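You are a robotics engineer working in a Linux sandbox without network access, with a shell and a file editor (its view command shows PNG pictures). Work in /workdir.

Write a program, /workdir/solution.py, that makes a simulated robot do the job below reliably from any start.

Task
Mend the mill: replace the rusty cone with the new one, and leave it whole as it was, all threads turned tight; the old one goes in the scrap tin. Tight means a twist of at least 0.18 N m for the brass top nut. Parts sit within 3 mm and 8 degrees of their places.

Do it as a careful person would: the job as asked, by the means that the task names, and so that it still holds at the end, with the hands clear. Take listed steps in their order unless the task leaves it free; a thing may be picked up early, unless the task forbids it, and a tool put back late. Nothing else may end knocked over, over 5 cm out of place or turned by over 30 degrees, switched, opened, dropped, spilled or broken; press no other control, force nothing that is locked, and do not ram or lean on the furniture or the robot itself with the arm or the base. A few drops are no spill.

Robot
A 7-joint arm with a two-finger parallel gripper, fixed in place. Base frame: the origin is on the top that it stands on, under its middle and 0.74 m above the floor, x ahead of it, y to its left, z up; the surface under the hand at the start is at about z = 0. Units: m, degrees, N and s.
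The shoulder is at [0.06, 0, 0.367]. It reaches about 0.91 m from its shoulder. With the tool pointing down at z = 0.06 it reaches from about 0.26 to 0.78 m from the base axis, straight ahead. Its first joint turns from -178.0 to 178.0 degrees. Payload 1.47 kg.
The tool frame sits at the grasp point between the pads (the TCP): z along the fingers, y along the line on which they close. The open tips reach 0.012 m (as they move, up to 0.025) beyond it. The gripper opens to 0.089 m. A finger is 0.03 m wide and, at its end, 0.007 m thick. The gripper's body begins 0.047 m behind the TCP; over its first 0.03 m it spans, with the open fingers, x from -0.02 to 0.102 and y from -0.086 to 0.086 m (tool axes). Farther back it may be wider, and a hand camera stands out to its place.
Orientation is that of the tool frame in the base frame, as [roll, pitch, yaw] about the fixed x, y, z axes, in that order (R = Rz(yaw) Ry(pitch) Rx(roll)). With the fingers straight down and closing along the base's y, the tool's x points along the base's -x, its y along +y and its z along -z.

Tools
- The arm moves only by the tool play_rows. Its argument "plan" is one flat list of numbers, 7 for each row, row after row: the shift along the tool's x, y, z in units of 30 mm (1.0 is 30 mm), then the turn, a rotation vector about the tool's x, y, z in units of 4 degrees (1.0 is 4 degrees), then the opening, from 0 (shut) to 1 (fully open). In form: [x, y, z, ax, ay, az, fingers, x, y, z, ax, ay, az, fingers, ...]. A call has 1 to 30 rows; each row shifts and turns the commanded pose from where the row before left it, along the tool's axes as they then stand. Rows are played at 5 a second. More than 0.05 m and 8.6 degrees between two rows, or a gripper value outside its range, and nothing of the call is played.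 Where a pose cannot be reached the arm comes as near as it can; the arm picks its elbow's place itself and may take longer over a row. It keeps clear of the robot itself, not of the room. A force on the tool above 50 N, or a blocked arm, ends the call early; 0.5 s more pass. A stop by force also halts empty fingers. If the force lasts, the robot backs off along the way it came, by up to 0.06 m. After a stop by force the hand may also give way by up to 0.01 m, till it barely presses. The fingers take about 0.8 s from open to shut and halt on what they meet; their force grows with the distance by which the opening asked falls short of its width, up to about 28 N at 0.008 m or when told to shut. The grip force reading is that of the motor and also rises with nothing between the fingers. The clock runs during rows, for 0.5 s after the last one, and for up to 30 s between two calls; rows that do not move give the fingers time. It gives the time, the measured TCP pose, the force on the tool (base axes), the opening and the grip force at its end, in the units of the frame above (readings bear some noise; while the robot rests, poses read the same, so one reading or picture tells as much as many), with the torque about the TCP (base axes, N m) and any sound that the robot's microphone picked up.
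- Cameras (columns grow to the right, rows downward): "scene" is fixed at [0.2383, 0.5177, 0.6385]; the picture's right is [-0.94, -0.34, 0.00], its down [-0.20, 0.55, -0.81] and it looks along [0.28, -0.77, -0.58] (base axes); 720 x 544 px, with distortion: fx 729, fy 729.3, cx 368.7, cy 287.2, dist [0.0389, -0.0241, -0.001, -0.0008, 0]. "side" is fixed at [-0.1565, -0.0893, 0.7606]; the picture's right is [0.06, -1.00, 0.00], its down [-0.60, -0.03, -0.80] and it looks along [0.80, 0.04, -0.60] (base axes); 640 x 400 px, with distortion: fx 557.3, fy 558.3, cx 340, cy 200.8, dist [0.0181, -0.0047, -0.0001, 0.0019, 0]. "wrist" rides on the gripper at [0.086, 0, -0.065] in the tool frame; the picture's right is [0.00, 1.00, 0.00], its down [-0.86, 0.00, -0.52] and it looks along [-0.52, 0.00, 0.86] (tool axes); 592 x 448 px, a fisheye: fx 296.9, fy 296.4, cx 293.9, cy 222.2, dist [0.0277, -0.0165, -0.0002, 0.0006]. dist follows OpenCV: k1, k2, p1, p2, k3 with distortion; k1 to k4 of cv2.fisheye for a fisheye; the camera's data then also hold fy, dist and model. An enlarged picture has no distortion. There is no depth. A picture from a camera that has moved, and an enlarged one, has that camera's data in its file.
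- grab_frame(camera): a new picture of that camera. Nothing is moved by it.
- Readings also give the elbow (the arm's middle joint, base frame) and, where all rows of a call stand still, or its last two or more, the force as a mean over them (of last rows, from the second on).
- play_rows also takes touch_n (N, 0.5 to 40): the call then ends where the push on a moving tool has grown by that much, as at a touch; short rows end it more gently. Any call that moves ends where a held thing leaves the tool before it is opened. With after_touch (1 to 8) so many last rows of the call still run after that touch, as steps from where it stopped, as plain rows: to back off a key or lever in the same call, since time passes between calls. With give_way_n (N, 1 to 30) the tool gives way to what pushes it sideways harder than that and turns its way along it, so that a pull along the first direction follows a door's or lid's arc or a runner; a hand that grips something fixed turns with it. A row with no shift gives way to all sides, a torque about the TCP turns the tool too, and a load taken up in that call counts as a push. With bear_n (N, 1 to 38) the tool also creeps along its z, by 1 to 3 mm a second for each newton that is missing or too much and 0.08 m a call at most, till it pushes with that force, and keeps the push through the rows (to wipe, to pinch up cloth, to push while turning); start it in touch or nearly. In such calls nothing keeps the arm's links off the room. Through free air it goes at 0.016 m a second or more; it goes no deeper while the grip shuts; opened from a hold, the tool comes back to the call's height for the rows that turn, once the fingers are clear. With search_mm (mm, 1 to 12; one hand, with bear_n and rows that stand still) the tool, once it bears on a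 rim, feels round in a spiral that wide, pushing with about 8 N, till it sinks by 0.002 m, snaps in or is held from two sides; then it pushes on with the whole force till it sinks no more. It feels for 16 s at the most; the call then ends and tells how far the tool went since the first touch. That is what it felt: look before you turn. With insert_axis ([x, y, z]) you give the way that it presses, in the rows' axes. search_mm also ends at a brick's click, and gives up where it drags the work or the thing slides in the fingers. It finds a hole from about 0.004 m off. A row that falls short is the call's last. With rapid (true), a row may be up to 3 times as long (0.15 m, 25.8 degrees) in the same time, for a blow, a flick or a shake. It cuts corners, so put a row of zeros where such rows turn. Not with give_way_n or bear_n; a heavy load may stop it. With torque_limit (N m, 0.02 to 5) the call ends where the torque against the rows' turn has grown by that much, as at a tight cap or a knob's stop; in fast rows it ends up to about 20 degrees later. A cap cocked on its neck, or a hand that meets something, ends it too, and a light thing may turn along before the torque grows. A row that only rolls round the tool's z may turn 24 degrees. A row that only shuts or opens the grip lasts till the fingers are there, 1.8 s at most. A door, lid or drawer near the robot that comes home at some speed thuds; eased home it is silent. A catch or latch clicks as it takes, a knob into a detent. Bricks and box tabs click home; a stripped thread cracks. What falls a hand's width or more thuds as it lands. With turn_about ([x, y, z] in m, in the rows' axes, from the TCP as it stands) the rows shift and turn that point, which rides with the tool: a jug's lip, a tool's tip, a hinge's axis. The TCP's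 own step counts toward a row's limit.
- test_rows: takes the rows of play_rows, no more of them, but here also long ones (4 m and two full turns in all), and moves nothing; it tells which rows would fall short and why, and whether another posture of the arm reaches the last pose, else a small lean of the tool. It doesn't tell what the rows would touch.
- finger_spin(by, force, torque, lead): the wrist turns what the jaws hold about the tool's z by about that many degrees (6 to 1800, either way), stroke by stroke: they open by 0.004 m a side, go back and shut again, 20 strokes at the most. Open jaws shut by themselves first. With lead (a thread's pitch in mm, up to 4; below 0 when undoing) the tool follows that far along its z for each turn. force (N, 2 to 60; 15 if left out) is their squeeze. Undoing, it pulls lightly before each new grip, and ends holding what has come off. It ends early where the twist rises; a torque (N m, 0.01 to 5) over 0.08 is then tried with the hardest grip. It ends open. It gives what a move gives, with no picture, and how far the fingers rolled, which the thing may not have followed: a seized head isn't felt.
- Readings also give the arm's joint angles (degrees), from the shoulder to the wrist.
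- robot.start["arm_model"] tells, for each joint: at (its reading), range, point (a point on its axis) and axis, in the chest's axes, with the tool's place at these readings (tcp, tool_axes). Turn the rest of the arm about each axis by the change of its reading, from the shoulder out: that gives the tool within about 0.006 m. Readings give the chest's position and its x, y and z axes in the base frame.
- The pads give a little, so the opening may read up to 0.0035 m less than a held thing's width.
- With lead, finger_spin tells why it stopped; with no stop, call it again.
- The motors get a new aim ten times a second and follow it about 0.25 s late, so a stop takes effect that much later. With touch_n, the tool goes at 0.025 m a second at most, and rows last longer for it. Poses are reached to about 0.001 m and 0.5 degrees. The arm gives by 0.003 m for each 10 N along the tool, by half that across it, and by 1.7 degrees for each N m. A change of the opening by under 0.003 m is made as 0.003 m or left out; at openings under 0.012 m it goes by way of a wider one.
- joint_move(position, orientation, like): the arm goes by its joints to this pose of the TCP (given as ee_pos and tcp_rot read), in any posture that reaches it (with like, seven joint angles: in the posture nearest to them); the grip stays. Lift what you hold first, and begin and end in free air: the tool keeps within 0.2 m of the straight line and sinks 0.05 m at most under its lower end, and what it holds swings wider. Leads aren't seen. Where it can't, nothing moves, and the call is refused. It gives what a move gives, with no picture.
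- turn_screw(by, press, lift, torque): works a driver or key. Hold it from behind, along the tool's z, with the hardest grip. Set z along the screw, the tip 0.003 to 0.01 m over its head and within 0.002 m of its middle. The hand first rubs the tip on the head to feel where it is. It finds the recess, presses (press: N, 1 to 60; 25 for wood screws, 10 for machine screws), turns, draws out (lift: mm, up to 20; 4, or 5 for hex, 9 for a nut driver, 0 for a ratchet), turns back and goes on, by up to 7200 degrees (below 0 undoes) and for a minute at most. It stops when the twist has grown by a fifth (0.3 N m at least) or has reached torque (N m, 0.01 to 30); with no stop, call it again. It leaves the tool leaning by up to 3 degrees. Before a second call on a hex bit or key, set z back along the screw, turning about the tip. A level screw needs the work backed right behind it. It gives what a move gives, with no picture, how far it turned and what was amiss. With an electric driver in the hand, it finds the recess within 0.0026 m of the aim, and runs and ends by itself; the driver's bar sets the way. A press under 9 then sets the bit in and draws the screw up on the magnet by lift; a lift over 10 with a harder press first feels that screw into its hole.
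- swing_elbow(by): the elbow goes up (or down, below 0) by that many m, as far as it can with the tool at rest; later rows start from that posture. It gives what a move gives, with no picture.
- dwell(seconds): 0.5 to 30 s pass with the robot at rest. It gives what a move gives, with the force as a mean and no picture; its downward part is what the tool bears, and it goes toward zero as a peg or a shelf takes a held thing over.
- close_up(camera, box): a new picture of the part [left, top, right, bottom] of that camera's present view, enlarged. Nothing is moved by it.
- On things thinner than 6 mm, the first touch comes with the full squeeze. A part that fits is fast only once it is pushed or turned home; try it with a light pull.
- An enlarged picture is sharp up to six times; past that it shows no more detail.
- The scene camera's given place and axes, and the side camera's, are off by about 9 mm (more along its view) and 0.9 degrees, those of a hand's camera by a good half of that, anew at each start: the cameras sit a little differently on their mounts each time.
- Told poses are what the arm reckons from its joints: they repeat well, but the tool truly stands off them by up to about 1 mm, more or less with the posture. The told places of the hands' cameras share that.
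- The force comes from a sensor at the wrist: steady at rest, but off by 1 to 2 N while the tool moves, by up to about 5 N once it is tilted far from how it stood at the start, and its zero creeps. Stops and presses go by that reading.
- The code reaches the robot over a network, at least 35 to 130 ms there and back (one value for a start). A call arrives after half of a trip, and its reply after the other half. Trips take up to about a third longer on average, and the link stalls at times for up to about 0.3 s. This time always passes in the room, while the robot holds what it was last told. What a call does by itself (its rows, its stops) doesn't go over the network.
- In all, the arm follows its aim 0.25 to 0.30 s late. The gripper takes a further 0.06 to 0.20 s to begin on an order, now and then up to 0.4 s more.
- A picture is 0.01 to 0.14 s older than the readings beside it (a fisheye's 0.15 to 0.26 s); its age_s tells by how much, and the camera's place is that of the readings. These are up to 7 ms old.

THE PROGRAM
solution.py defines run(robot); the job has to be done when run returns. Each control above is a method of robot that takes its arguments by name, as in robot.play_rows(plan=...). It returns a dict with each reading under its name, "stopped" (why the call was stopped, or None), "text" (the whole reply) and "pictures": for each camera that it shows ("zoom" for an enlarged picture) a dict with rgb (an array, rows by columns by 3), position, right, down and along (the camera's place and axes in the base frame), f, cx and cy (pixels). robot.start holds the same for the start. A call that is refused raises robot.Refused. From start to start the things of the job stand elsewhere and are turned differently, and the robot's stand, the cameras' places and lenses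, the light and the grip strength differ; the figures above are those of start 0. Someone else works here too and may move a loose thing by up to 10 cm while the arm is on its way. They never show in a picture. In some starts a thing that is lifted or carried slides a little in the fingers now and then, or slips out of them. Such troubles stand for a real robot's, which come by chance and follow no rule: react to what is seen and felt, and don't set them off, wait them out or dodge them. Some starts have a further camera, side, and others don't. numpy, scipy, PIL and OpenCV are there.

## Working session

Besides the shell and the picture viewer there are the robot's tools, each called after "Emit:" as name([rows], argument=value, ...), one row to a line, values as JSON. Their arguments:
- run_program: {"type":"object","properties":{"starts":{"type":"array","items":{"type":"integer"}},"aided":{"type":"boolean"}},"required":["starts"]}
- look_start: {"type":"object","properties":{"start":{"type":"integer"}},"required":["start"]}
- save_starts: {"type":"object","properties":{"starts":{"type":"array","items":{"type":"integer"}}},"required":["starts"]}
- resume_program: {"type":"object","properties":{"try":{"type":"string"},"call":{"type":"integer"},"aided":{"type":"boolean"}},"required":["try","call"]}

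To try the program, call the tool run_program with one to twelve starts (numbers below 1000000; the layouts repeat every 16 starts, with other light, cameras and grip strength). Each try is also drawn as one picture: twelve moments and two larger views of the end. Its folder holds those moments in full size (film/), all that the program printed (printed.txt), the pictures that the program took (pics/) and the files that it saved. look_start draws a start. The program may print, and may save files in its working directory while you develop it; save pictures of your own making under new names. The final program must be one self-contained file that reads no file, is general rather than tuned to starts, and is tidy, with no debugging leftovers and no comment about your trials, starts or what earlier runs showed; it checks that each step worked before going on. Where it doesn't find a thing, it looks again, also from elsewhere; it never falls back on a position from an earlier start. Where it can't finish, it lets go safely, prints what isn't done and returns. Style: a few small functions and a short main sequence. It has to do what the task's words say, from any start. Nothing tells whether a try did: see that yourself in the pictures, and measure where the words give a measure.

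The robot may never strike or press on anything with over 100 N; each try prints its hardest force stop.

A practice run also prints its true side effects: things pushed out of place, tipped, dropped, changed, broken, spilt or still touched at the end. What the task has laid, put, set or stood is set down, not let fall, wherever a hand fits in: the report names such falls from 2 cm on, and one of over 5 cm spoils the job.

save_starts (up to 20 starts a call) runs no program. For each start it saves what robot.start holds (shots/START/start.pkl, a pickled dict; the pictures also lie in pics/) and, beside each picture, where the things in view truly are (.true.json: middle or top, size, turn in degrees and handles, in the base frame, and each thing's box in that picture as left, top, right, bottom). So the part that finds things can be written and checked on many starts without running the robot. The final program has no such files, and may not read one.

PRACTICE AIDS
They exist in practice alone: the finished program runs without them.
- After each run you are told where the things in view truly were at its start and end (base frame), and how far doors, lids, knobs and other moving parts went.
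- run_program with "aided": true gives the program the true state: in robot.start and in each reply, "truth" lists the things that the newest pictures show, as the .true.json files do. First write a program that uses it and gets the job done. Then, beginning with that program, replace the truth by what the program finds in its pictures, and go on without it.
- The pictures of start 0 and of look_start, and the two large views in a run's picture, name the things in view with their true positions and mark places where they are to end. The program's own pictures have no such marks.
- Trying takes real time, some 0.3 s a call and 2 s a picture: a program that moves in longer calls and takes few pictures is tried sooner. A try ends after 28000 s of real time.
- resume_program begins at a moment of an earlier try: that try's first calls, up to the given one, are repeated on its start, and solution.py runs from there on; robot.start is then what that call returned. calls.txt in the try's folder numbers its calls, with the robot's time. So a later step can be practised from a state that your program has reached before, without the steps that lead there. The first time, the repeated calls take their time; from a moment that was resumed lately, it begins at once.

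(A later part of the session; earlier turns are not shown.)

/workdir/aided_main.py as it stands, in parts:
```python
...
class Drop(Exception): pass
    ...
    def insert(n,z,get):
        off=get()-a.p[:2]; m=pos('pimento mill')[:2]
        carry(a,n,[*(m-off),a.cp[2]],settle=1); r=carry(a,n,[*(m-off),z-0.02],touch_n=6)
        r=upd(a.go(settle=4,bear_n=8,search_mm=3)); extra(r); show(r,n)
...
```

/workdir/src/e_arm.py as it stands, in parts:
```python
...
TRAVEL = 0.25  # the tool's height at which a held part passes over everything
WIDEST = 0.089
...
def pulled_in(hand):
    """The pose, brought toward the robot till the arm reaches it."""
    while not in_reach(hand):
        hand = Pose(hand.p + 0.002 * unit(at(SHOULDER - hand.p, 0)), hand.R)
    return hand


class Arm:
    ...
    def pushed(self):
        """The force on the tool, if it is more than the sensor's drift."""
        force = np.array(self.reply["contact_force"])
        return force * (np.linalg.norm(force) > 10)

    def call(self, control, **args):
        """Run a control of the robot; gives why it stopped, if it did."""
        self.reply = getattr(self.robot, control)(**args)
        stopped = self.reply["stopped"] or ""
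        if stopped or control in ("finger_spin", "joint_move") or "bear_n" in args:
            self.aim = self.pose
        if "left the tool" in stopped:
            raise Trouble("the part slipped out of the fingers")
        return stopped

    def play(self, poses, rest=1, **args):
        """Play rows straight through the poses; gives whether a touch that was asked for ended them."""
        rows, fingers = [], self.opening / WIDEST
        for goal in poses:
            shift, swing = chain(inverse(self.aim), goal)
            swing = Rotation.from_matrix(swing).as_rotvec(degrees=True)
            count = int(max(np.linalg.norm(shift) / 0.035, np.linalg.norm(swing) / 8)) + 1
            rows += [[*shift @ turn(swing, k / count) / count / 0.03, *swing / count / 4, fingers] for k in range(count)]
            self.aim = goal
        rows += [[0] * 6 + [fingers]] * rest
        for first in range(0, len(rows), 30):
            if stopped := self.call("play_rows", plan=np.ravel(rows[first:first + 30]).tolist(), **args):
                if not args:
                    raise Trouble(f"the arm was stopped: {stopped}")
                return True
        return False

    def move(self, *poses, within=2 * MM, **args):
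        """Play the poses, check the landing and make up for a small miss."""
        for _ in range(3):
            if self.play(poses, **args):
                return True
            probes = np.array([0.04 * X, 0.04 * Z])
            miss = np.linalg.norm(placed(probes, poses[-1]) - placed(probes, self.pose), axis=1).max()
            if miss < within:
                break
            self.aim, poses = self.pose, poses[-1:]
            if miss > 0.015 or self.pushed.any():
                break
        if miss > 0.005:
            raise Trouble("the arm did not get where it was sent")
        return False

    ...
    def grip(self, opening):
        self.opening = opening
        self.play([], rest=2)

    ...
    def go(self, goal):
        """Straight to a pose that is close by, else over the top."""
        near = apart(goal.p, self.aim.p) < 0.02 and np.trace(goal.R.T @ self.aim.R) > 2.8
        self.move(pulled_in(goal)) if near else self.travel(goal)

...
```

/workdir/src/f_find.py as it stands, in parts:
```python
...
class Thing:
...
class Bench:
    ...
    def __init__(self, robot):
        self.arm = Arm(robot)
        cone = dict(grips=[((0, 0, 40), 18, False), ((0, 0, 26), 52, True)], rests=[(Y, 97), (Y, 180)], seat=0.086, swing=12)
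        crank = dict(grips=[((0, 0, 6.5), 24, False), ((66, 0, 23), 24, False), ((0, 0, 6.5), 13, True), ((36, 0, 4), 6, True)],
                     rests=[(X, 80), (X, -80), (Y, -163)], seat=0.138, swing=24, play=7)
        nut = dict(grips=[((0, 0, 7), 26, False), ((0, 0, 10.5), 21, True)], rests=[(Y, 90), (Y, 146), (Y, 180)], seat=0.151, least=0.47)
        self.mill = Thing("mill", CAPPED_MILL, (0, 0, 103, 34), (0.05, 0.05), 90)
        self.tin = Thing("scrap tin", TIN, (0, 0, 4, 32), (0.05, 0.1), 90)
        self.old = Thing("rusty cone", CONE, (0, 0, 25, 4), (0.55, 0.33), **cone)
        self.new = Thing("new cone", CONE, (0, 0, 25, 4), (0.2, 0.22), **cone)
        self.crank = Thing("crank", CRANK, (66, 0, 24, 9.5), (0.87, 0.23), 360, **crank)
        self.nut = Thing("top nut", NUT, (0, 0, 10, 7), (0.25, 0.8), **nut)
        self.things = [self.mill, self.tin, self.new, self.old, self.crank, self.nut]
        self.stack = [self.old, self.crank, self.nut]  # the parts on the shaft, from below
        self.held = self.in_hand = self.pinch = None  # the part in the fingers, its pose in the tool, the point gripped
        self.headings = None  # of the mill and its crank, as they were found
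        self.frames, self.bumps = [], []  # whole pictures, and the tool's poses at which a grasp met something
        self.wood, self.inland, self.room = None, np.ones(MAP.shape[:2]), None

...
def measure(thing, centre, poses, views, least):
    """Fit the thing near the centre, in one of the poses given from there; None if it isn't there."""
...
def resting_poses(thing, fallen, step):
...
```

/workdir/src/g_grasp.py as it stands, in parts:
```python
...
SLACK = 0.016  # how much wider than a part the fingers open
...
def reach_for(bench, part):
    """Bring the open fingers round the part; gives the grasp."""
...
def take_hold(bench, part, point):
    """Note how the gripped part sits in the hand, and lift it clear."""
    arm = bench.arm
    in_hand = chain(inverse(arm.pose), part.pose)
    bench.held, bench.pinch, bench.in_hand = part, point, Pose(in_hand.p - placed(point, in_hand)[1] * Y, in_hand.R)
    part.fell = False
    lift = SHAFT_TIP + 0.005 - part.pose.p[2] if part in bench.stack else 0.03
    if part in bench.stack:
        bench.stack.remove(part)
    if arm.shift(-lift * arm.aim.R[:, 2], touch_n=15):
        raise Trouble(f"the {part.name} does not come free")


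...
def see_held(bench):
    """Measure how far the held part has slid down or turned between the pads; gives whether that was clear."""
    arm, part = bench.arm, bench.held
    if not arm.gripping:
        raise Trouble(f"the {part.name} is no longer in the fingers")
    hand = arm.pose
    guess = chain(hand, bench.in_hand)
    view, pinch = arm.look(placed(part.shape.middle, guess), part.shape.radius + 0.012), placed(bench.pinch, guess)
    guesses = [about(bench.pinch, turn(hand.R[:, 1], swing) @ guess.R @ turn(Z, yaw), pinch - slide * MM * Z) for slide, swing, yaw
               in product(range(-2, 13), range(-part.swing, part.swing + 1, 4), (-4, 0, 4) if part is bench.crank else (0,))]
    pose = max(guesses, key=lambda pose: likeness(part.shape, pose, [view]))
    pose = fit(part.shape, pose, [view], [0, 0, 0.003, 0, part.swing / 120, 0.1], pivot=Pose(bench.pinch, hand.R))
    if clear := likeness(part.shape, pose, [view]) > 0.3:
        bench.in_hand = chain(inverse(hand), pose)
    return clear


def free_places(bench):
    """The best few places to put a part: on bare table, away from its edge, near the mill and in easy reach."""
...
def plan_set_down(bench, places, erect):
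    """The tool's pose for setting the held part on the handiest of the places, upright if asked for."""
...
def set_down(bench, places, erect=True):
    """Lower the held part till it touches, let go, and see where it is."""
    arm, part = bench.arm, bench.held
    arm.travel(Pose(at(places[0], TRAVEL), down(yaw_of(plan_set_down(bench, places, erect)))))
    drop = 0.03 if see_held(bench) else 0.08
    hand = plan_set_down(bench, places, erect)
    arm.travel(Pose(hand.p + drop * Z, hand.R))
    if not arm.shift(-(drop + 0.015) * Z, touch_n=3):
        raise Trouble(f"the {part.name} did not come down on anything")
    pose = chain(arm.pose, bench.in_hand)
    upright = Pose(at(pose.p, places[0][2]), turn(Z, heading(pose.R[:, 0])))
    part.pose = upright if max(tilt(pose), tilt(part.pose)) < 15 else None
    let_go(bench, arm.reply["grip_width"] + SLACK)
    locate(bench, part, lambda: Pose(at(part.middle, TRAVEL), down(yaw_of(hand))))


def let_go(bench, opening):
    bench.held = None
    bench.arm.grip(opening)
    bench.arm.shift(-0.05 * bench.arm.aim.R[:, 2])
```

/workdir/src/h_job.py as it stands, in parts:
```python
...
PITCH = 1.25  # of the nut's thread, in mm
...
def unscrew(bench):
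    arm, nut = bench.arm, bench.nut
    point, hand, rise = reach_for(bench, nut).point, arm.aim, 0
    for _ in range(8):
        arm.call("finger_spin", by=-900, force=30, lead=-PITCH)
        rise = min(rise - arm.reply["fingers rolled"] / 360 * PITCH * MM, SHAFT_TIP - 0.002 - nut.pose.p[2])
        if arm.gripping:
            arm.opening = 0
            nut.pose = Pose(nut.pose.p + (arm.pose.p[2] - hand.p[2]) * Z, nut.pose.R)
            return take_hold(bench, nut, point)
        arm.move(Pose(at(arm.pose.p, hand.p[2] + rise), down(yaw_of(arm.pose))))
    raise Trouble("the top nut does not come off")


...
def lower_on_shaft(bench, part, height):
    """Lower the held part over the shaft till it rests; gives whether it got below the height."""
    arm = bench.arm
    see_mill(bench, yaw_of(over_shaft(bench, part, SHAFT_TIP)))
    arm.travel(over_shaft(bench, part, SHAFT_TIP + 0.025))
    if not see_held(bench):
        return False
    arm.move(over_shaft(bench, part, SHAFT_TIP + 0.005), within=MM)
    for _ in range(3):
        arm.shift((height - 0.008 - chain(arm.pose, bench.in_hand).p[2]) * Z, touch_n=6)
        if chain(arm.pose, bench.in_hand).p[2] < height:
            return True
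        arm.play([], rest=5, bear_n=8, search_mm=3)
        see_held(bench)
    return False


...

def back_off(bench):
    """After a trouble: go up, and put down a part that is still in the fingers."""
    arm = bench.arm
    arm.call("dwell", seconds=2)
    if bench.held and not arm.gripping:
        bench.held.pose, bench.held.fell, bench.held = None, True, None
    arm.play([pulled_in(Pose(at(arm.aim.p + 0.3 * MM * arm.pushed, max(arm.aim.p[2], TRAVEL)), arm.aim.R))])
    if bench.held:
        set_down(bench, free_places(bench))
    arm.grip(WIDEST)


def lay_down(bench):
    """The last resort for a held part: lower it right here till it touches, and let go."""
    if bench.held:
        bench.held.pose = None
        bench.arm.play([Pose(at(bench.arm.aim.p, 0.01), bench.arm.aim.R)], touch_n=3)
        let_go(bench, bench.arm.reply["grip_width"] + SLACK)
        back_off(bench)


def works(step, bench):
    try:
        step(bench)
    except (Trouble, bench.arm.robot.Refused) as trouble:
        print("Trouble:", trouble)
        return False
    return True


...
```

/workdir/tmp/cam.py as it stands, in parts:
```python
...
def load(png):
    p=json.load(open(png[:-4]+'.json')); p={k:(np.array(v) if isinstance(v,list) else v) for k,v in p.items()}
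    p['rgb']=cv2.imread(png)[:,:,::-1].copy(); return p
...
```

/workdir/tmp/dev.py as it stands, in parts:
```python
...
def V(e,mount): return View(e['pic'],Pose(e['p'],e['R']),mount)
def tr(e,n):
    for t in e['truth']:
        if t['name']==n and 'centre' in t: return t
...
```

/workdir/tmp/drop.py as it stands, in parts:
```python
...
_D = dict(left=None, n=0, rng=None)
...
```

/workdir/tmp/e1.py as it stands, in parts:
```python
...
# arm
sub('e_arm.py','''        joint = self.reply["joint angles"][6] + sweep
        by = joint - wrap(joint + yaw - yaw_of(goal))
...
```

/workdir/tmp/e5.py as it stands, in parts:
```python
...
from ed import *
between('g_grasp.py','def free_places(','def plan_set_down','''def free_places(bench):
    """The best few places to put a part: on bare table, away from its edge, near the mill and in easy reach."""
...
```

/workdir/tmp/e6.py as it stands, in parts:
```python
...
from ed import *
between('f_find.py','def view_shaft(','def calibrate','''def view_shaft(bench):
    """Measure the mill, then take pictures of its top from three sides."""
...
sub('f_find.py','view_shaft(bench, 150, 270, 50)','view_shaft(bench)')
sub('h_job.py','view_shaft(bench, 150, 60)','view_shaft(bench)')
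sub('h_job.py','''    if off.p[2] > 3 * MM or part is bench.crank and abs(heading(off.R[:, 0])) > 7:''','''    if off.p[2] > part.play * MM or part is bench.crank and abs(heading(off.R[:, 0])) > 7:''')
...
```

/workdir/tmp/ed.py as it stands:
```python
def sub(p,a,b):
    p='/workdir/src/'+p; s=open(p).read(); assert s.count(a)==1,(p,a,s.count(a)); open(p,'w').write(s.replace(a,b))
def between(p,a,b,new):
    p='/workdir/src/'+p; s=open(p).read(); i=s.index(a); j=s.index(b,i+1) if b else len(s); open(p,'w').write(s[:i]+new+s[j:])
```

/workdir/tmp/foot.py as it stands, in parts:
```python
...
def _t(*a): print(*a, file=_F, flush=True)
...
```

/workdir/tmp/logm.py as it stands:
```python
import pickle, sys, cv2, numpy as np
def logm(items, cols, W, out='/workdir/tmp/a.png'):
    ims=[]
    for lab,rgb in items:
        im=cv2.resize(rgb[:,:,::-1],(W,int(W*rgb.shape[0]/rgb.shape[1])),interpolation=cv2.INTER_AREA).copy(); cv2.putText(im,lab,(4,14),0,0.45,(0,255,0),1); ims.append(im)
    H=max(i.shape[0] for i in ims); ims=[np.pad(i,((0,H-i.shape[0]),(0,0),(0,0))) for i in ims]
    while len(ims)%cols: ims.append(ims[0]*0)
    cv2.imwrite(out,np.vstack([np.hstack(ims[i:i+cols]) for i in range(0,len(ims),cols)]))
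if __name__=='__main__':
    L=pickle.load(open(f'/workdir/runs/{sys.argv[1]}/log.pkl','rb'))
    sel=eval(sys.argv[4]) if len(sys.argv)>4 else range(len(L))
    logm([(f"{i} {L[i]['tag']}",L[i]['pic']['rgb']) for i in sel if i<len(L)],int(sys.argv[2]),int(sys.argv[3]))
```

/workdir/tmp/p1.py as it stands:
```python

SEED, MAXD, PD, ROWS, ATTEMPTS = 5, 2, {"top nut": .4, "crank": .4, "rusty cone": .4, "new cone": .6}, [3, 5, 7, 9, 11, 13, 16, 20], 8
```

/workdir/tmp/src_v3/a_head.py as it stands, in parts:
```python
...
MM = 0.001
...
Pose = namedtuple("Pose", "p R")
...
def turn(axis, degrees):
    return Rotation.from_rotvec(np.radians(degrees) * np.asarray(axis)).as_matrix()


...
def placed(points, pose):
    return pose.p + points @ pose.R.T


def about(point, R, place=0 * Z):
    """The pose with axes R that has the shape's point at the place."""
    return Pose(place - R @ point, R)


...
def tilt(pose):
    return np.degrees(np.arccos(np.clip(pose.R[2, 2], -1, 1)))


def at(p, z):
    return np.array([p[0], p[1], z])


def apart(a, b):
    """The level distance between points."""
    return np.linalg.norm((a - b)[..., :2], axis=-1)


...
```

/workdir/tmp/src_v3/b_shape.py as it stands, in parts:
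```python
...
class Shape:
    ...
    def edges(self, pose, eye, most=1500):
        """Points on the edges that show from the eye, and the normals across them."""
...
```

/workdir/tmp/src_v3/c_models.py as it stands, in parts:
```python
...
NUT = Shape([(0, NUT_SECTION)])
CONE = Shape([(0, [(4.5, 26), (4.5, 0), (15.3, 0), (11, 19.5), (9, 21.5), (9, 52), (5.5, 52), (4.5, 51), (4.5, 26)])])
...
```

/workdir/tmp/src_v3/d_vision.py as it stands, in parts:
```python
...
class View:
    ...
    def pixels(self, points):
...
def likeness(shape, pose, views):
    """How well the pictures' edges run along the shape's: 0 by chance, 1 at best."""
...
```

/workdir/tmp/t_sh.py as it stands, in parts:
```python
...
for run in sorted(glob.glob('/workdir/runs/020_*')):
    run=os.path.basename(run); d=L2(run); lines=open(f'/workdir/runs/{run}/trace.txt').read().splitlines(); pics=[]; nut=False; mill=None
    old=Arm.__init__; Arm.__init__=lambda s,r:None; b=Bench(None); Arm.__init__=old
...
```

View /workdir/tmp/a.png

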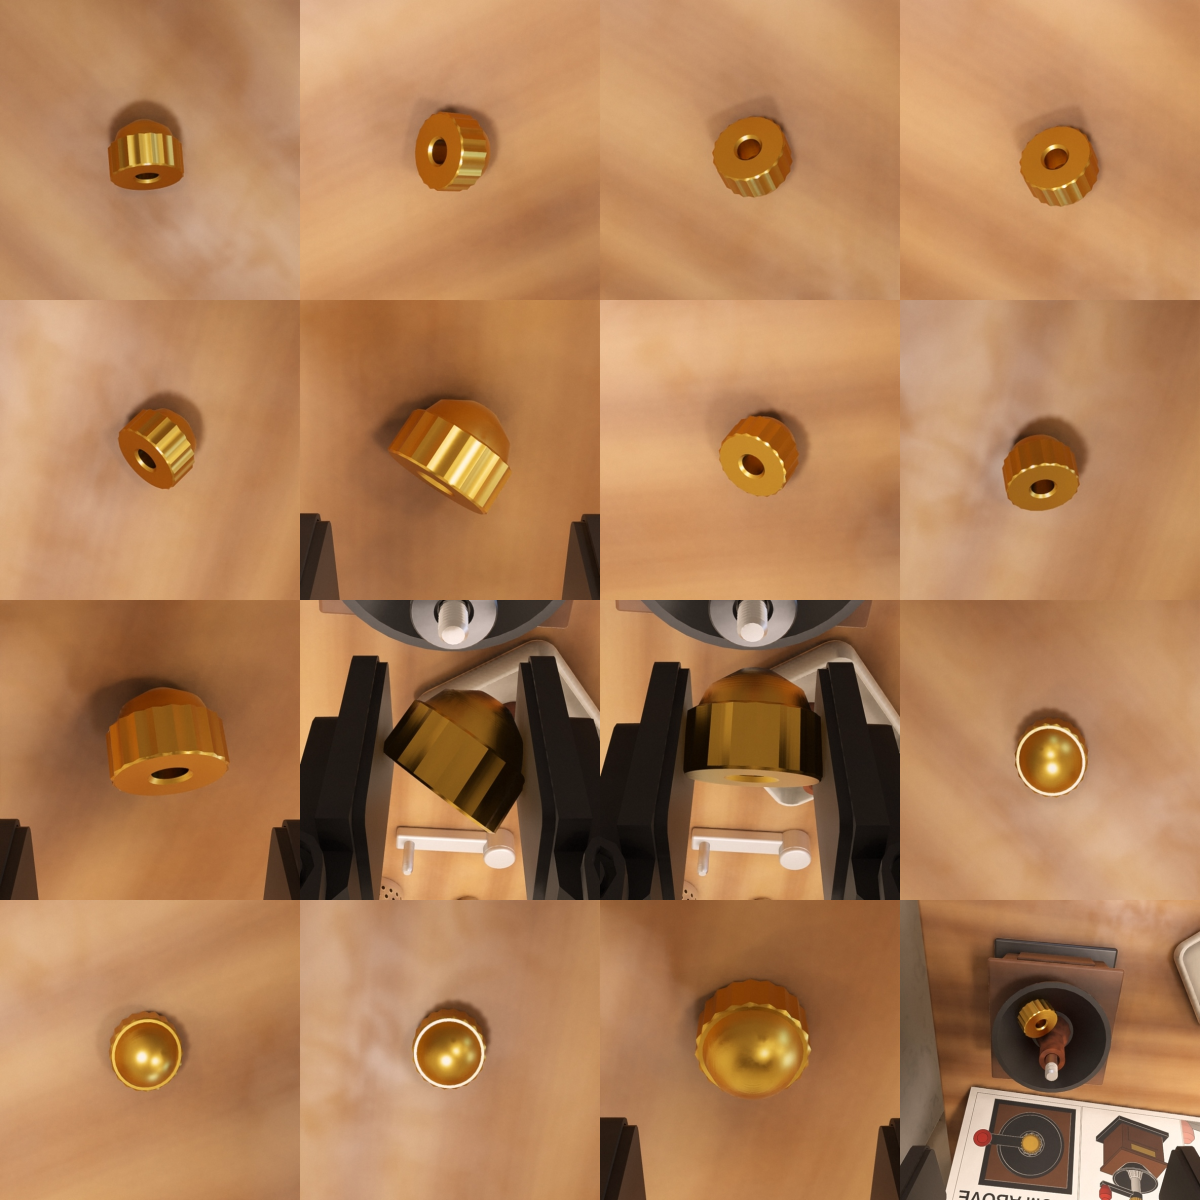

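```bash
cd /workdir && cat tmp/t_fall.py tmp/t_hop.py; grep -H "recognised top nut" runs/01[6-9]*/trace.txt runs/02*/trace.txt | sed -E 's/ +/ /g; s/runs\///; s/\/trace.txt//' | awk '{t=$NF; sub("t","",t); if (t+0>15) print $1, $NF}' | sort | uniq -c
```

```text
exec(open('/workdir/tmp/dev.py').read())
from multiprocessing import Pool
class A: pass
def bench_of(d,st):
    old=Arm.__init__; Arm.__init__=lambda s,r:None; b=Bench(None); Arm.__init__=old
    for t in b.things: t.pose=st['poses'][t.name] and Pose(*st['poses'][t.name])
    b.stack=[t for n in st['stack'] for t in b.things if t.name==n]; b.headings=st['headings']
    b.frames=[V(e,d['mount']) for e in d['log'][1:d['states']['samples'][0]['frames'][0]] if e['pic'].get('model')=='fisheye'][:9]
    new=b.new.pose; b.new.pose=Pose(np.array([t for t in (tr(e,'new cone') for e in d['log']) if t][0]['centre']),np.eye(3)); map_table(b); b.new.pose=new
    return b
def samples():
    for run in sorted(glob.glob('/workdir/runs/016*')):
        d=pickle.load(open(run+'/log.pkl','rb'))
        for i,s in enumerate(d['states']['samples']):
            if s['zooms']: yield os.path.basename(run),i,s['truth']['centre'][2]>.07
def res(th,pose,vs,t):
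    if pose is None: return 'None'
    return f"like {likeness(th.shape,pose,vs):.2f} err {((placed(th.shape.middle,pose)-t['centre'])*1000).round()} t{tilt(pose):.0f}"
def one(a):
    d=L2(a[0]); s=d['states']['samples'][a[1]]; b=bench_of(d,s['state']); th=[t for t in b.things if t.name==s['part']][0]; t=s['truth']; c=np.array(t['centre'])
    t0=time.time(); P=list(islice(likely_places(b,th,[V(d['log'][k],d['mount']) for k in s['frames']]),12))
    r=[i+1 for i,p in enumerate(P) if apart(p,c)<.016]; out=f"{a[0][9:]} {th.name} t{t['tilt']} rank {r[:1]} {time.time()-t0:.0f}s"
    for zz in (s["zooms"][:2],s["zooms"][2::2]):
        if zz:
            vs=[V(d['log'][k],d['mount']) for k in zz]
            out+=' | '+res(th,measure(th,at(P[r[0]-1] if r else c,0),resting_poses(th,True,6),vs,0.1),vs,t)
    return out
if __name__=='__main__':
    print('\n'.join(Pool(2).map(one,[a for a in samples() if not a[2]],1)))
exec(open('/workdir/tmp/t_fall.py').read().split("if __name__")[0])
def light(d,st):
    old=Arm.__init__; Arm.__init__=lambda s,r:None; b=Bench(None); Arm.__init__=old
    for t in b.things: t.pose=st['poses'][t.name] and Pose(*st['poses'][t.name])
    b.stack=[t for n in st['stack'] for t in b.things if t.name==n]; b.headings=st['headings']; return b
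def hop(a):
    global view_shaft
    d=pickle.load(open(f'/workdir/runs/{a[0]}/log.pkl','rb')); s=d['states']['samples'][a[1]]; b=light(d,s['state']); th=[t for t in b.things if t.name==s['part']][0]; t=s['truth']
    for k in s['zooms']: d['log'][k]['pic']['rgb']=cv2.imdecode(d['log'][k]['pic']['rgb'],1)
    vs=[V(d['log'][k],d['mount']) for k in s['zooms']]
    m=tr(d['log'][s['zooms'][0]],'pimento mill'); b.mill.pose=Pose(at(m['centre'],0),turn(Z,m['yaw']))
    view_shaft=lambda *a:vs
    st=[x.name for x in b.stack]; t0=time.process_time(); pose=rummage(b,th)
    print(a[0],a[1],th.name,st,'true',((np.array(t['centre'])-b.mill.pose.p)*1e3).round(),'t',t['tilt'],'|',res(th,pose,vs,t),'shaft' if th in b.stack else '','%.0fs'%(time.process_time()-t0),flush=True)
    return overlay(vs[1],[(th.shape,pose)] if pose else [],1)
if __name__=='__main__':
    show(Pool(2).map(hop,[a for a in samples() if a[2]],1),5,330)
     60 018_start33: t125
     22 018_start33: t147
      3 018_start33: t90
      3 019_start28: t146
      1 019_start32: t90
      3 019_start33: t121
      7 019_start33: t144
      4 021_start50: t90
      6 021_start52: t126
     22 021_start52: t140
     10 021_start52: t141
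      8 021_start52: t146
      3 021_start54: t146
```

```bash
cd /workdir && cat > tmp/t_nut.py <<'E'
exec(open('/workdir/tmp/dev.py').read())
from multiprocessing import Pool
def collect():
    S=[]
    for run in sorted(glob.glob('/workdir/runs/01[6-9]*')+glob.glob('/workdir/runs/02*')):
        try: d=pickle.load(open(run+'/log.pkl','rb'))
        except Exception: continue
        prev=None; nup=0
        for k,e in enumerate(d['log']):
            t=tr(e,'brass top nut')
            if not t or e['pic'].get('model')=='fisheye' or t['centre'][2]>0.02 or t['centre'][2]<0 or e['p'][2]<0.2: prev=None; continue
            e=dict(e,pic=dict(e['pic'])); jpg=e['pic']['rgb']; e['pic']['rgb']=cv2.imdecode(jpg,1); v=V(e,d['mount']); u=v.pixels(np.array(t['centre'])); h,w=e['pic']['rgb'].shape[:2]
            e['pic']['rgb']=jpg
            if abs(u/[w,h]-.5).max()>.3 or v.picture['f']<1000: prev=None; continue
            if prev and prev[0]==k-1 and np.linalg.norm(prev[2]-v.eye)>0.08 and apart(np.array(prev[3]['centre']),np.array(t['centre']))<.002:
                if t['tilt']>15 or nup<2: S.append((os.path.basename(run),k,[prev[1],e],d['mount'],t)); nup+=t['tilt']<=15
            elif t['tilt']<=15 and nup<1: S.append((os.path.basename(run),k,[e],d['mount'],t)); nup+=1
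            prev=(k,e,v.eye,t)
    return S
if __name__=='__main__':
    S=collect(); pickle.dump(S,open('/workdir/tmp/nutset.pkl','wb'))
    print(len(S),[(s[0][4:],s[1],len(s[2]),s[4]['tilt']) for s in S])
E
python3 tmp/t_nut.py
```

```text
56 [('start10', 40, 2, 90), ('start3', 37, 2, 146), ('start8', 27, 1, 0), ('start8', 28, 2, 0), ('start9', 54, 1, 0), ('start9', 55, 2, 0), ('start17', 40, 1, 0), ('start18', 19, 1, 0), ('start19', 25, 1, 0), ('start19', 26, 2, 0), ('start20', 19, 1, 0), ('start21', 19, 1, 0), ('start21', 142, 2, 0), ('start22', 19, 1, 0), ('start25', 26, 1, 0), ('start27', 19, 1, 0), ('start28', 35, 1, 0), ('start28', 36, 2, 0), ('start29', 37, 1, 0), ('start29', 89, 2, 0), ('start30', 33, 1, 0), ('start31', 26, 1, 0), ('start31', 34, 2, 0), ('start32', 25, 1, 0), ('start32', 26, 2, 0), ('start33', 100, 2, 90), ('start33', 128, 1, 0), ('start33', 129, 2, 0), ('start28', 34, 2, 146), ('start28', 89, 1, 0), ('start28', 90, 2, 0), ('start29', 43, 1, 0), ('start31', 26, 1, 0), ('start33', 33, 2, 121), ('start35', 19, 1, 0), ('start39', 19, 1, 0), ('start40', 19, 1, 0), ('start41', 19, 1, 0), ('start42', 21, 1, 0), ('start46', 19, 1, 0), ('start47', 32, 1, 0), ('start48', 26, 1, 0), ('start48', 27, 2, 0), ('start49', 27, 1, 0), ('start50', 27, 2, 90), ('start50', 111, 1, 0), ('start50', 112, 2, 0), ('start52', 50, 2, 126), ('start52', 85, 2, 146), ('start52', 103, 2, 146), ('start52', 110, 1, 0), ('start52', 111, 2, 0), ('start53', 20, 1, 0), ('start54', 33, 2, 146), ('start54', 94, 1, 0), ('start54', 95, 2, 0)]
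```

```bash
cd /workdir && cat > tmp/t_nut2.py <<'E'
exec(open('/workdir/tmp/dev.py').read())
from multiprocessing import Pool
import copy
S=pickle.load(open('/workdir/tmp/nutset.pkl','rb'))
def variant(k):
    sh=copy.deepcopy(NUT); b=sh.creases[(np.hypot(*sh.creases[:,:2].T)<0.005)&(sh.creases[:,2]<0.001)]
    sh.creases=np.vstack([sh.creases]+[b]*k); return sh
def one(s):
    run,k,es,mount,t=s
    vs=[V(dict(e,pic=dict(e['pic'],rgb=cv2.imdecode(e['pic']['rgb'],1))),mount) for e in es]; out=f"{run[2:]:12s} {k:3d} t{t['tilt']:3d}"
    for kk,rests in (0,[(Y,90),(Y,146),(Y,180)]),(0,[(Y,90),(Y,122),(Y,146),(Y,180)]),(2,[(Y,90),(Y,122),(Y,146),(Y,180)]),(4,[(Y,90),(Y,122),(Y,146),(Y,180)]):
        th=Thing("top nut", variant(kk), (0, 0, 10, 7), (0.25, 0.8), rests=rests)
        p=measure(th,at(t['centre'],0),resting_poses(th,True,6),vs,0.1)
        u=measure(th,at(t['centre'],0),resting_poses(th,False,6),vs,0.1)
        out+=f" | t{tilt(p):3.0f} {likeness(th.shape,p,vs):.2f} up {likeness(th.shape,u,vs):.2f} e{1000*apart(placed(th.shape.middle,p),np.array(t['centre'])):.0f}" if p and u else ' | None'
    return out
if __name__=='__main__':
    print(len(NUT.creases), [ (len(NUT.edges(Pose(0*Z,turn(Y,a)),np.array([0,0,.3]))[0])) for a in (0,90,146)])
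    print('\n'.join(Pool(2).map(one,[s for s in S if len(s[2])==2],1)))
E
time python3 tmp/t_nut2.py
```

```text
242 [81, 299, 230]
6_start10     40 t 90 | None | None | t 88 0.32 up 0.34 e1 | t  0 0.34 up 0.34 e3
6_start3      37 t146 | t151 0.48 up 0.35 e1 | t153 0.49 up 0.35 e1 | t152 0.49 up 0.35 e1 | t151 0.49 up 0.35 e1
6_start8      28 t  0 | t  0 0.88 up 0.88 e2 | t  0 0.88 up 0.88 e2 | t  0 0.85 up 0.85 e2 | t  0 0.88 up 0.88 e2
6_start9      55 t  0 | t  0 0.74 up 0.73 e3 | t  0 0.73 up 0.73 e3 | t  0 0.73 up 0.73 e3 | t  0 0.73 up 0.73 e3
7_start19     26 t  0 | t  0 0.82 up 0.82 e2 | t  0 0.82 up 0.82 e2 | t  0 0.82 up 0.82 e2 | t  0 0.82 up 0.82 e2
7_start21    142 t  0 | t  0 0.83 up 0.83 e2 | t  0 0.83 up 0.83 e2 | t  0 0.83 up 0.83 e2 | t  0 0.83 up 0.83 e2
8_start28     36 t  0 | t  0 0.70 up 0.70 e2 | t  0 0.70 up 0.70 e2 | t  0 0.68 up 0.68 e3 | t  0 0.69 up 0.69 e2
8_start29     89 t  0 | t  0 0.74 up 0.74 e1 | t  0 0.74 up 0.74 e1 | t  0 0.74 up 0.74 e1 | t  0 0.74 up 0.74 e1
8_start31     34 t  0 | t  0 0.77 up 0.77 e2 | t  0 0.77 up 0.77 e2 | t  0 0.77 up 0.76 e2 | t  0 0.81 up 0.81 e2
8_start32     26 t  0 | t  0 0.74 up 0.74 e3 | t  0 0.74 up 0.74 e3 | t  0 0.75 up 0.75 e3 | t  0 0.77 up 0.77 e2
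8_start33    100 t 90 | t 90 0.69 up 0.65 e1 | t 90 0.70 up 0.65 e1 | t 90 0.70 up 0.65 e1 | t 90 0.70 up 0.65 e1
8_start33    129 t  0 | t  0 0.85 up 0.85 e1 | t  0 0.85 up 0.85 e1 | t  0 0.85 up 0.85 e1 | t  0 0.85 up 0.85 e1
9_start28     34 t146 | t148 0.79 up 0.57 e1 | t148 0.79 up 0.57 e1 | t148 0.78 up 0.57 e1 | t147 0.77 up 0.57 e1
9_start28     90 t  0 | t  0 0.86 up 0.86 e2 | t  0 0.86 up 0.86 e2 | t  0 0.85 up 0.85 e2 | t  0 0.83 up 0.84 e1
9_start33     33 t121 | t 90 0.52 up 0.48 e6 | t121 0.74 up 0.48 e1 | t121 0.72 up 0.48 e1 | t122 0.70 up 0.48 e1
1_start48     27 t  0 | t  0 0.87 up 0.87 e1 | t  0 0.87 up 0.87 e1 | t  0 0.87 up 0.87 e1 | t  0 0.87 up 0.87 e1
1_start50     27 t 90 | t 90 0.68 up 0.56 e1 | t 90 0.68 up 0.56 e1 | t 90 0.68 up 0.56 e1 | t 92 0.68 up 0.56 e1
1_start50    112 t  0 | t  0 0.80 up 0.80 e1 | t  0 0.80 up 0.80 e1 | t  0 0.81 up 0.81 e1 | t  0 0.83 up 0.83 e1
1_start52     50 t126 | t  0 0.68 up 0.68 e3 | t127 0.71 up 0.68 e1 | t  0 0.68 up 0.68 e3 | t  0 0.68 up 0.68 e3
1_start52     85 t146 | t148 0.77 up 0.58 e1 | t149 0.77 up 0.58 e1 | t149 0.76 up 0.53 e1 | t150 0.74 up 0.58 e1
1_start52    103 t146 | t146 0.69 up 0.46 e1 | t146 0.69 up 0.46 e1 | t146 0.68 up 0.46 e1 | t146 0.67 up 0.46 e1
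1_start52    111 t  0 | t  0 0.86 up 0.86 e2 | t  0 0.86 up 0.86 e2 | t  0 0.90 up 0.90 e1 | t  0 0.86 up 0.86 e2
1_start54     33 t146 | t146 0.70 up 0.51 e1 | t146 0.70 up 0.51 e1 | t146 0.69 up 0.52 e1 | t149 0.70 up 0.51 e1
1_start54     95 t  0 | t  0 0.86 up 0.86 e1 | t  0 0.86 up 0.86 e1 | t  0 0.86 up 0.86 e1 | t  0 0.86 up 0.86 e1
real	0m56.714s
user	1m51.138s
sys	0m0.131s
```

```bash
cd /workdir && cp -r src tmp/src_v4 && python3 - <<'E'
import sys; sys.path.insert(0,'tmp')
from ed import *
sub('f_find.py','rests=[(Y, 90), (Y, 146), (Y, 180)], seat=0.151, least=0.47)','rests=[(Y, 90), (Y, 122), (Y, 146), (Y, 180)],\n                   seat=0.151, least=0.47)')
sub('e_arm.py','''gives whether a touch that was asked for ended them."""''','''gives why they ended early, if such an end was asked for."""''')
sub('e_arm.py','''                return True
        return False

    def move''','''                return stopped
        return ""

    def move''')
sub('e_arm.py','''            miss = np.linalg.norm(placed(probes, poses[-1]) - placed(probes, self.pose), axis=1).max()
            if miss < within:
                break
            self.aim, poses = self.pose, poses[-1:]
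            if miss > 0.015 or self.pushed.any():
                break
        if miss > 0.005:
''','''            miss = np.linalg.norm(placed(probes, poses[-1]) - placed(probes, self.pose), axis=1).max()
            if miss < within:
                break
            self.aim, poses = self.pose, poses[-1:]
            if miss > 0.015 or self.pushed.any():
                break
        if miss > 0.005 or self.pushed.any():
''')
sub('g_grasp.py','touch_n=15','touch_n=12')
sub('g_grasp.py','''    guesses = [about(bench.pinch, turn(hand.R[:, 1], swing) @ guess.R @ turn(Z, yaw), pinch - slide * MM * Z) for slide, swing, yaw
               in product(range(-2, 13), range(-part.swing, part.swing + 1, 4), (-4, 0, 4) if part is bench.crank else (0,))]
''','''    slides, yaws = range(-2, 23 if part.shape is CONE else 13), (-4, 0, 4) if part is bench.crank else (0,)
    guesses = [about(bench.pinch, turn(hand.R[:, 1], swing) @ guess.R @ turn(Z, yaw), pinch - slide * MM * Z)
               for slide, swing, yaw in product(slides, range(-part.swing, part.swing + 1, 4), yaws)]
''')
sub('g_grasp.py','likeness(part.shape, pose, [view]) > 0.3:','likeness(part.shape, pose, [view]) > (0.4 if part is bench.nut else 0.3):')
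sub('g_grasp.py','''    drop = 0.03 if see_held(bench) else 0.08
    hand = plan_set_down(bench, places, erect)
''','''    clear = see_held(bench)
    hand, drop = plan_set_down(bench, places, erect), 0.03 if clear else 0.08
''')
sub('g_grasp.py','upright if max(tilt(pose), tilt(part.pose)) < 15 else None','upright if clear and max(tilt(pose), tilt(part.pose)) < 15 else None')
sub('h_job.py','''        arm.play([], rest=5, bear_n=8, search_mm=3)
''','''        if "held from two sides" in arm.play([], rest=5, bear_n=8, search_mm=3) and part is bench.nut:
            return True
''')
sub('h_job.py','''        reach_for(bench, nut)
    bench.held = None
''','''        reach_for(bench, nut)
''')
between('h_job.py','def back_off','def works','''def back_off(bench):
    """After a trouble: go up, and put down a part that is still in the fingers. One that is caught is left where it is."""
    arm = bench.arm
    arm.call("dwell", seconds=2)
    if bench.held and not arm.gripping:
        bench.held.pose, bench.held.fell, bench.held = None, True, None
    elif arm.gripping and not bench.held:
        arm.grip(arm.reply["grip_width"] + SLACK)
    up = pulled_in(Pose(at(arm.aim.p + 0.3 * MM * arm.pushed, max(arm.aim.p[2], TRAVEL)), arm.aim.R))
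    if bench.held and arm.pushed[2] < 0 or arm.play([up], touch_n=10):
        return lay_down(bench)
    if bench.held:
        set_down(bench, free_places(bench))
    arm.grip(WIDEST)


def lay_down(bench):
    """The last resort for a held part: lower it right here till it touches, and let go."""
    if bench.held:
        bench.held.pose = None
        bench.arm.play([Pose(at(bench.arm.aim.p, 0.01), bench.arm.aim.R)], touch_n=3)
        let_go(bench, bench.arm.reply["grip_width"] + SLACK)
        back_off(bench)


''')
E
grep -h "finger by=900" runs/02*/trace.txt | sed -E 's/ +/ /g; s/j \[[^]]*\]//' | cut -c1-260 | tail -12; awk '{for(i=1;i<=NF;i++) if($i=="F"){s=""; for(j=i+1;j<=i+4;j++) s=s" "$j; gsub(/[][]/," ",s); sub(/w.*/,"",s); split(s,a," "); n=sqrt(a[1]^2+a[2]^2+a[3]^2); if(n>6) print FILENAME, n, $0}}' runs/01[789]*/trace.txt runs/02*/trace.txt | grep -v 021_start48 | sed -E 's/ +/ /g; s/j \[[^]]*\]//;s/runs\///; s/\/trace.txt//' | cut -c1-170 | head -50
```

```text
374 1129s finger by=900 force=30 lead=1.25 torque=0.27 [ 342. -596. 178.1] y89 l-0 F [-0.6 0.3 0.3] w40.9  900.0 
375 1167s finger by=900 force=30 lead=1.25 torque=0.27 [ 341.9 -595.7 177.4] y-266 l0 F [-0.6 0.4 0.6] w40.3  404.0 the twist at the wrist rose to the torque asked for
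295 880s finger by=900 force=30 lead=1.25 torque=0.27 [ 385.7 -551.4 185.7] y-236 l0 F [ 0.7 0. -0.6] w0.0  150.0 the grip shut on nothing
377 1132s finger by=900 force=30 lead=1.25 torque=0.27 [ 385.5 -551.4 183.9] y-265 l1 F [ 0.3 -0.6 -0.8] w39.2  900.0 
378 1196s finger by=900 force=30 lead=1.25 torque=0.27 [ 385.3 -551.6 180.8] y-265 l1 F [ 0.3 -0.6 -0.4] w39.2  900.0 
379 1233s finger by=900 force=30 lead=1.25 torque=0.27 [ 385.4 -551.3 179.7] y80 l1 F [ 0.4 -0.5 -0.6] w39.2  355.0 the twist at the wrist rose to the torque asked for
331 1024s finger by=900 force=30 lead=1.25 torque=0.27 [633.3 -71.8 182.2] y-217 l1 F [-0.4 -0.5 0.6] w41.3  900.0 
332 1087s finger by=900 force=30 lead=1.25 torque=0.27 [633.2 -71.6 179.6] y-217 l1 F [-0.5 -0.4 0.5] w41.3  900.0 
333 1124s finger by=900 force=30 lead=1.25 torque=0.27 [634.1 -71.9 178.8] y-192 l1 F [-0.2 -0.5 0. ] w41.3  379.0 the twist at the wrist rose to the torque asked for
320 961s finger by=900 force=30 lead=1.25 torque=0.27 [ 342. -510.9 183.2] y-267 l-0 F [ 0.3 0. -0.3] w39.0  900.0 
321 1024s finger by=900 force=30 lead=1.25 torque=0.27 [ 342.2 -511. 179.3] y-267 l0 F [ 0.2 0.1 -0.3] w39.0  900.0 
322 1061s finger by=900 force=30 lead=1.25 torque=0.27 [ 342.5 -511.2 177.8] y-220 l1 F [ 0. 0. -0.2] w39.0  366.0 the twist at the wrist rose to the torque asked for
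017_start22 11.0946 170 737s play_r bear_n=8 search_mm=3 [ 344.6 -508.4 184.4] y-267 l-2 F [ 5.6 -7.3 6.2] w25.5  
017_start27 8.77838 210 994s play_r bear_n=8 search_mm=3 [ 341.2 -479. 135.9] y-266 l-10 F [-3.6 1.3 7.9] w17.2  
017_start27 8.39821 212 997s dwell seconds=2 [ 341.2 -479. 135.9] y-266 l-10 F [-3.4 1.1 7.6] w17.2  
019_start31 25.9419 325 1137s play_r [394.6 147.3 249.4] y-107 l-2 F [ 12. -22.7 -3.7] w88.7  
019_start31 16.104 355 1216s play_r [394.5 145.2 249. ] y-106 l-2 F [ 7.3 -14.2 -2.1] w88.7  
019_start31 31.8379 356 1217s play_r [394.6 145.2 249.1] y-106 l-2 F [ 13. -28.8 -3.9] w88.7  
019_start31 46.2815 357 1218s play_r [394.7 145.2 249. ] y-106 l-2 F [ 20.1 -41.4 -4.9] w88.7  
019_start31 46.201 358 1220s dwell seconds=2 [394.5 145.3 248.9] y-106 l-2 F [ 20.3 -41.2 -5. ] w88.7  
019_start31 46.2452 359 1221s play_r [394.3 145.1 249.2] y-106 l-2 F [ 20.5 -41.1 -5.4] w88.7  
019_start31 46.246 360 1222s play_r [394.3 145.1 249.2] y-106 l-2 F [ 20.3 -41.2 -5.4] w88.7  
021_start49 9.04489 228 705s play_r touch_n=6 [ 303. -658.7 164.4] y48 l-1 F [-3.9 2.4 7.8] w22.8  
021_start54 6.28411 288 824s play_r touch_n=3 [ 93.3 -415.1 25.6] y-145 l-60 F [-1.2 5.8 2.1] w25.6  stopped in row 2: the force on the tool changed by as much as was ask
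```

```bash
cd /workdir && python3 - <<'E'
import sys; sys.path.insert(0,'tmp')
from ed import *
sub('e_arm.py','if miss > 0.005 or self.pushed.any():','if miss > 0.005 or self.pushed.any() and not args:')
E
cat > tmp/caught.py <<'E'

# ---- emulated false verdict with the nut caught on the thread
_los = lower_on_shaft
def lower_on_shaft(bench, part, height):
    r = _los(bench, part, height)
    if r and part is bench.nut and not _D.get('caught'):
        _D['caught'] = True; _D['left'] = None
        bench.arm.call('finger_spin', by=300, force=30, lead=PITCH); bench.arm.grip(0)
        _t('!! EMULATED FALSE VERDICT')
        return False
    return r
E
python3 build.py tmp/foot.py tmp/drop.py tmp/p1.py tmp/caught.py
```

```text
1324 lines
```

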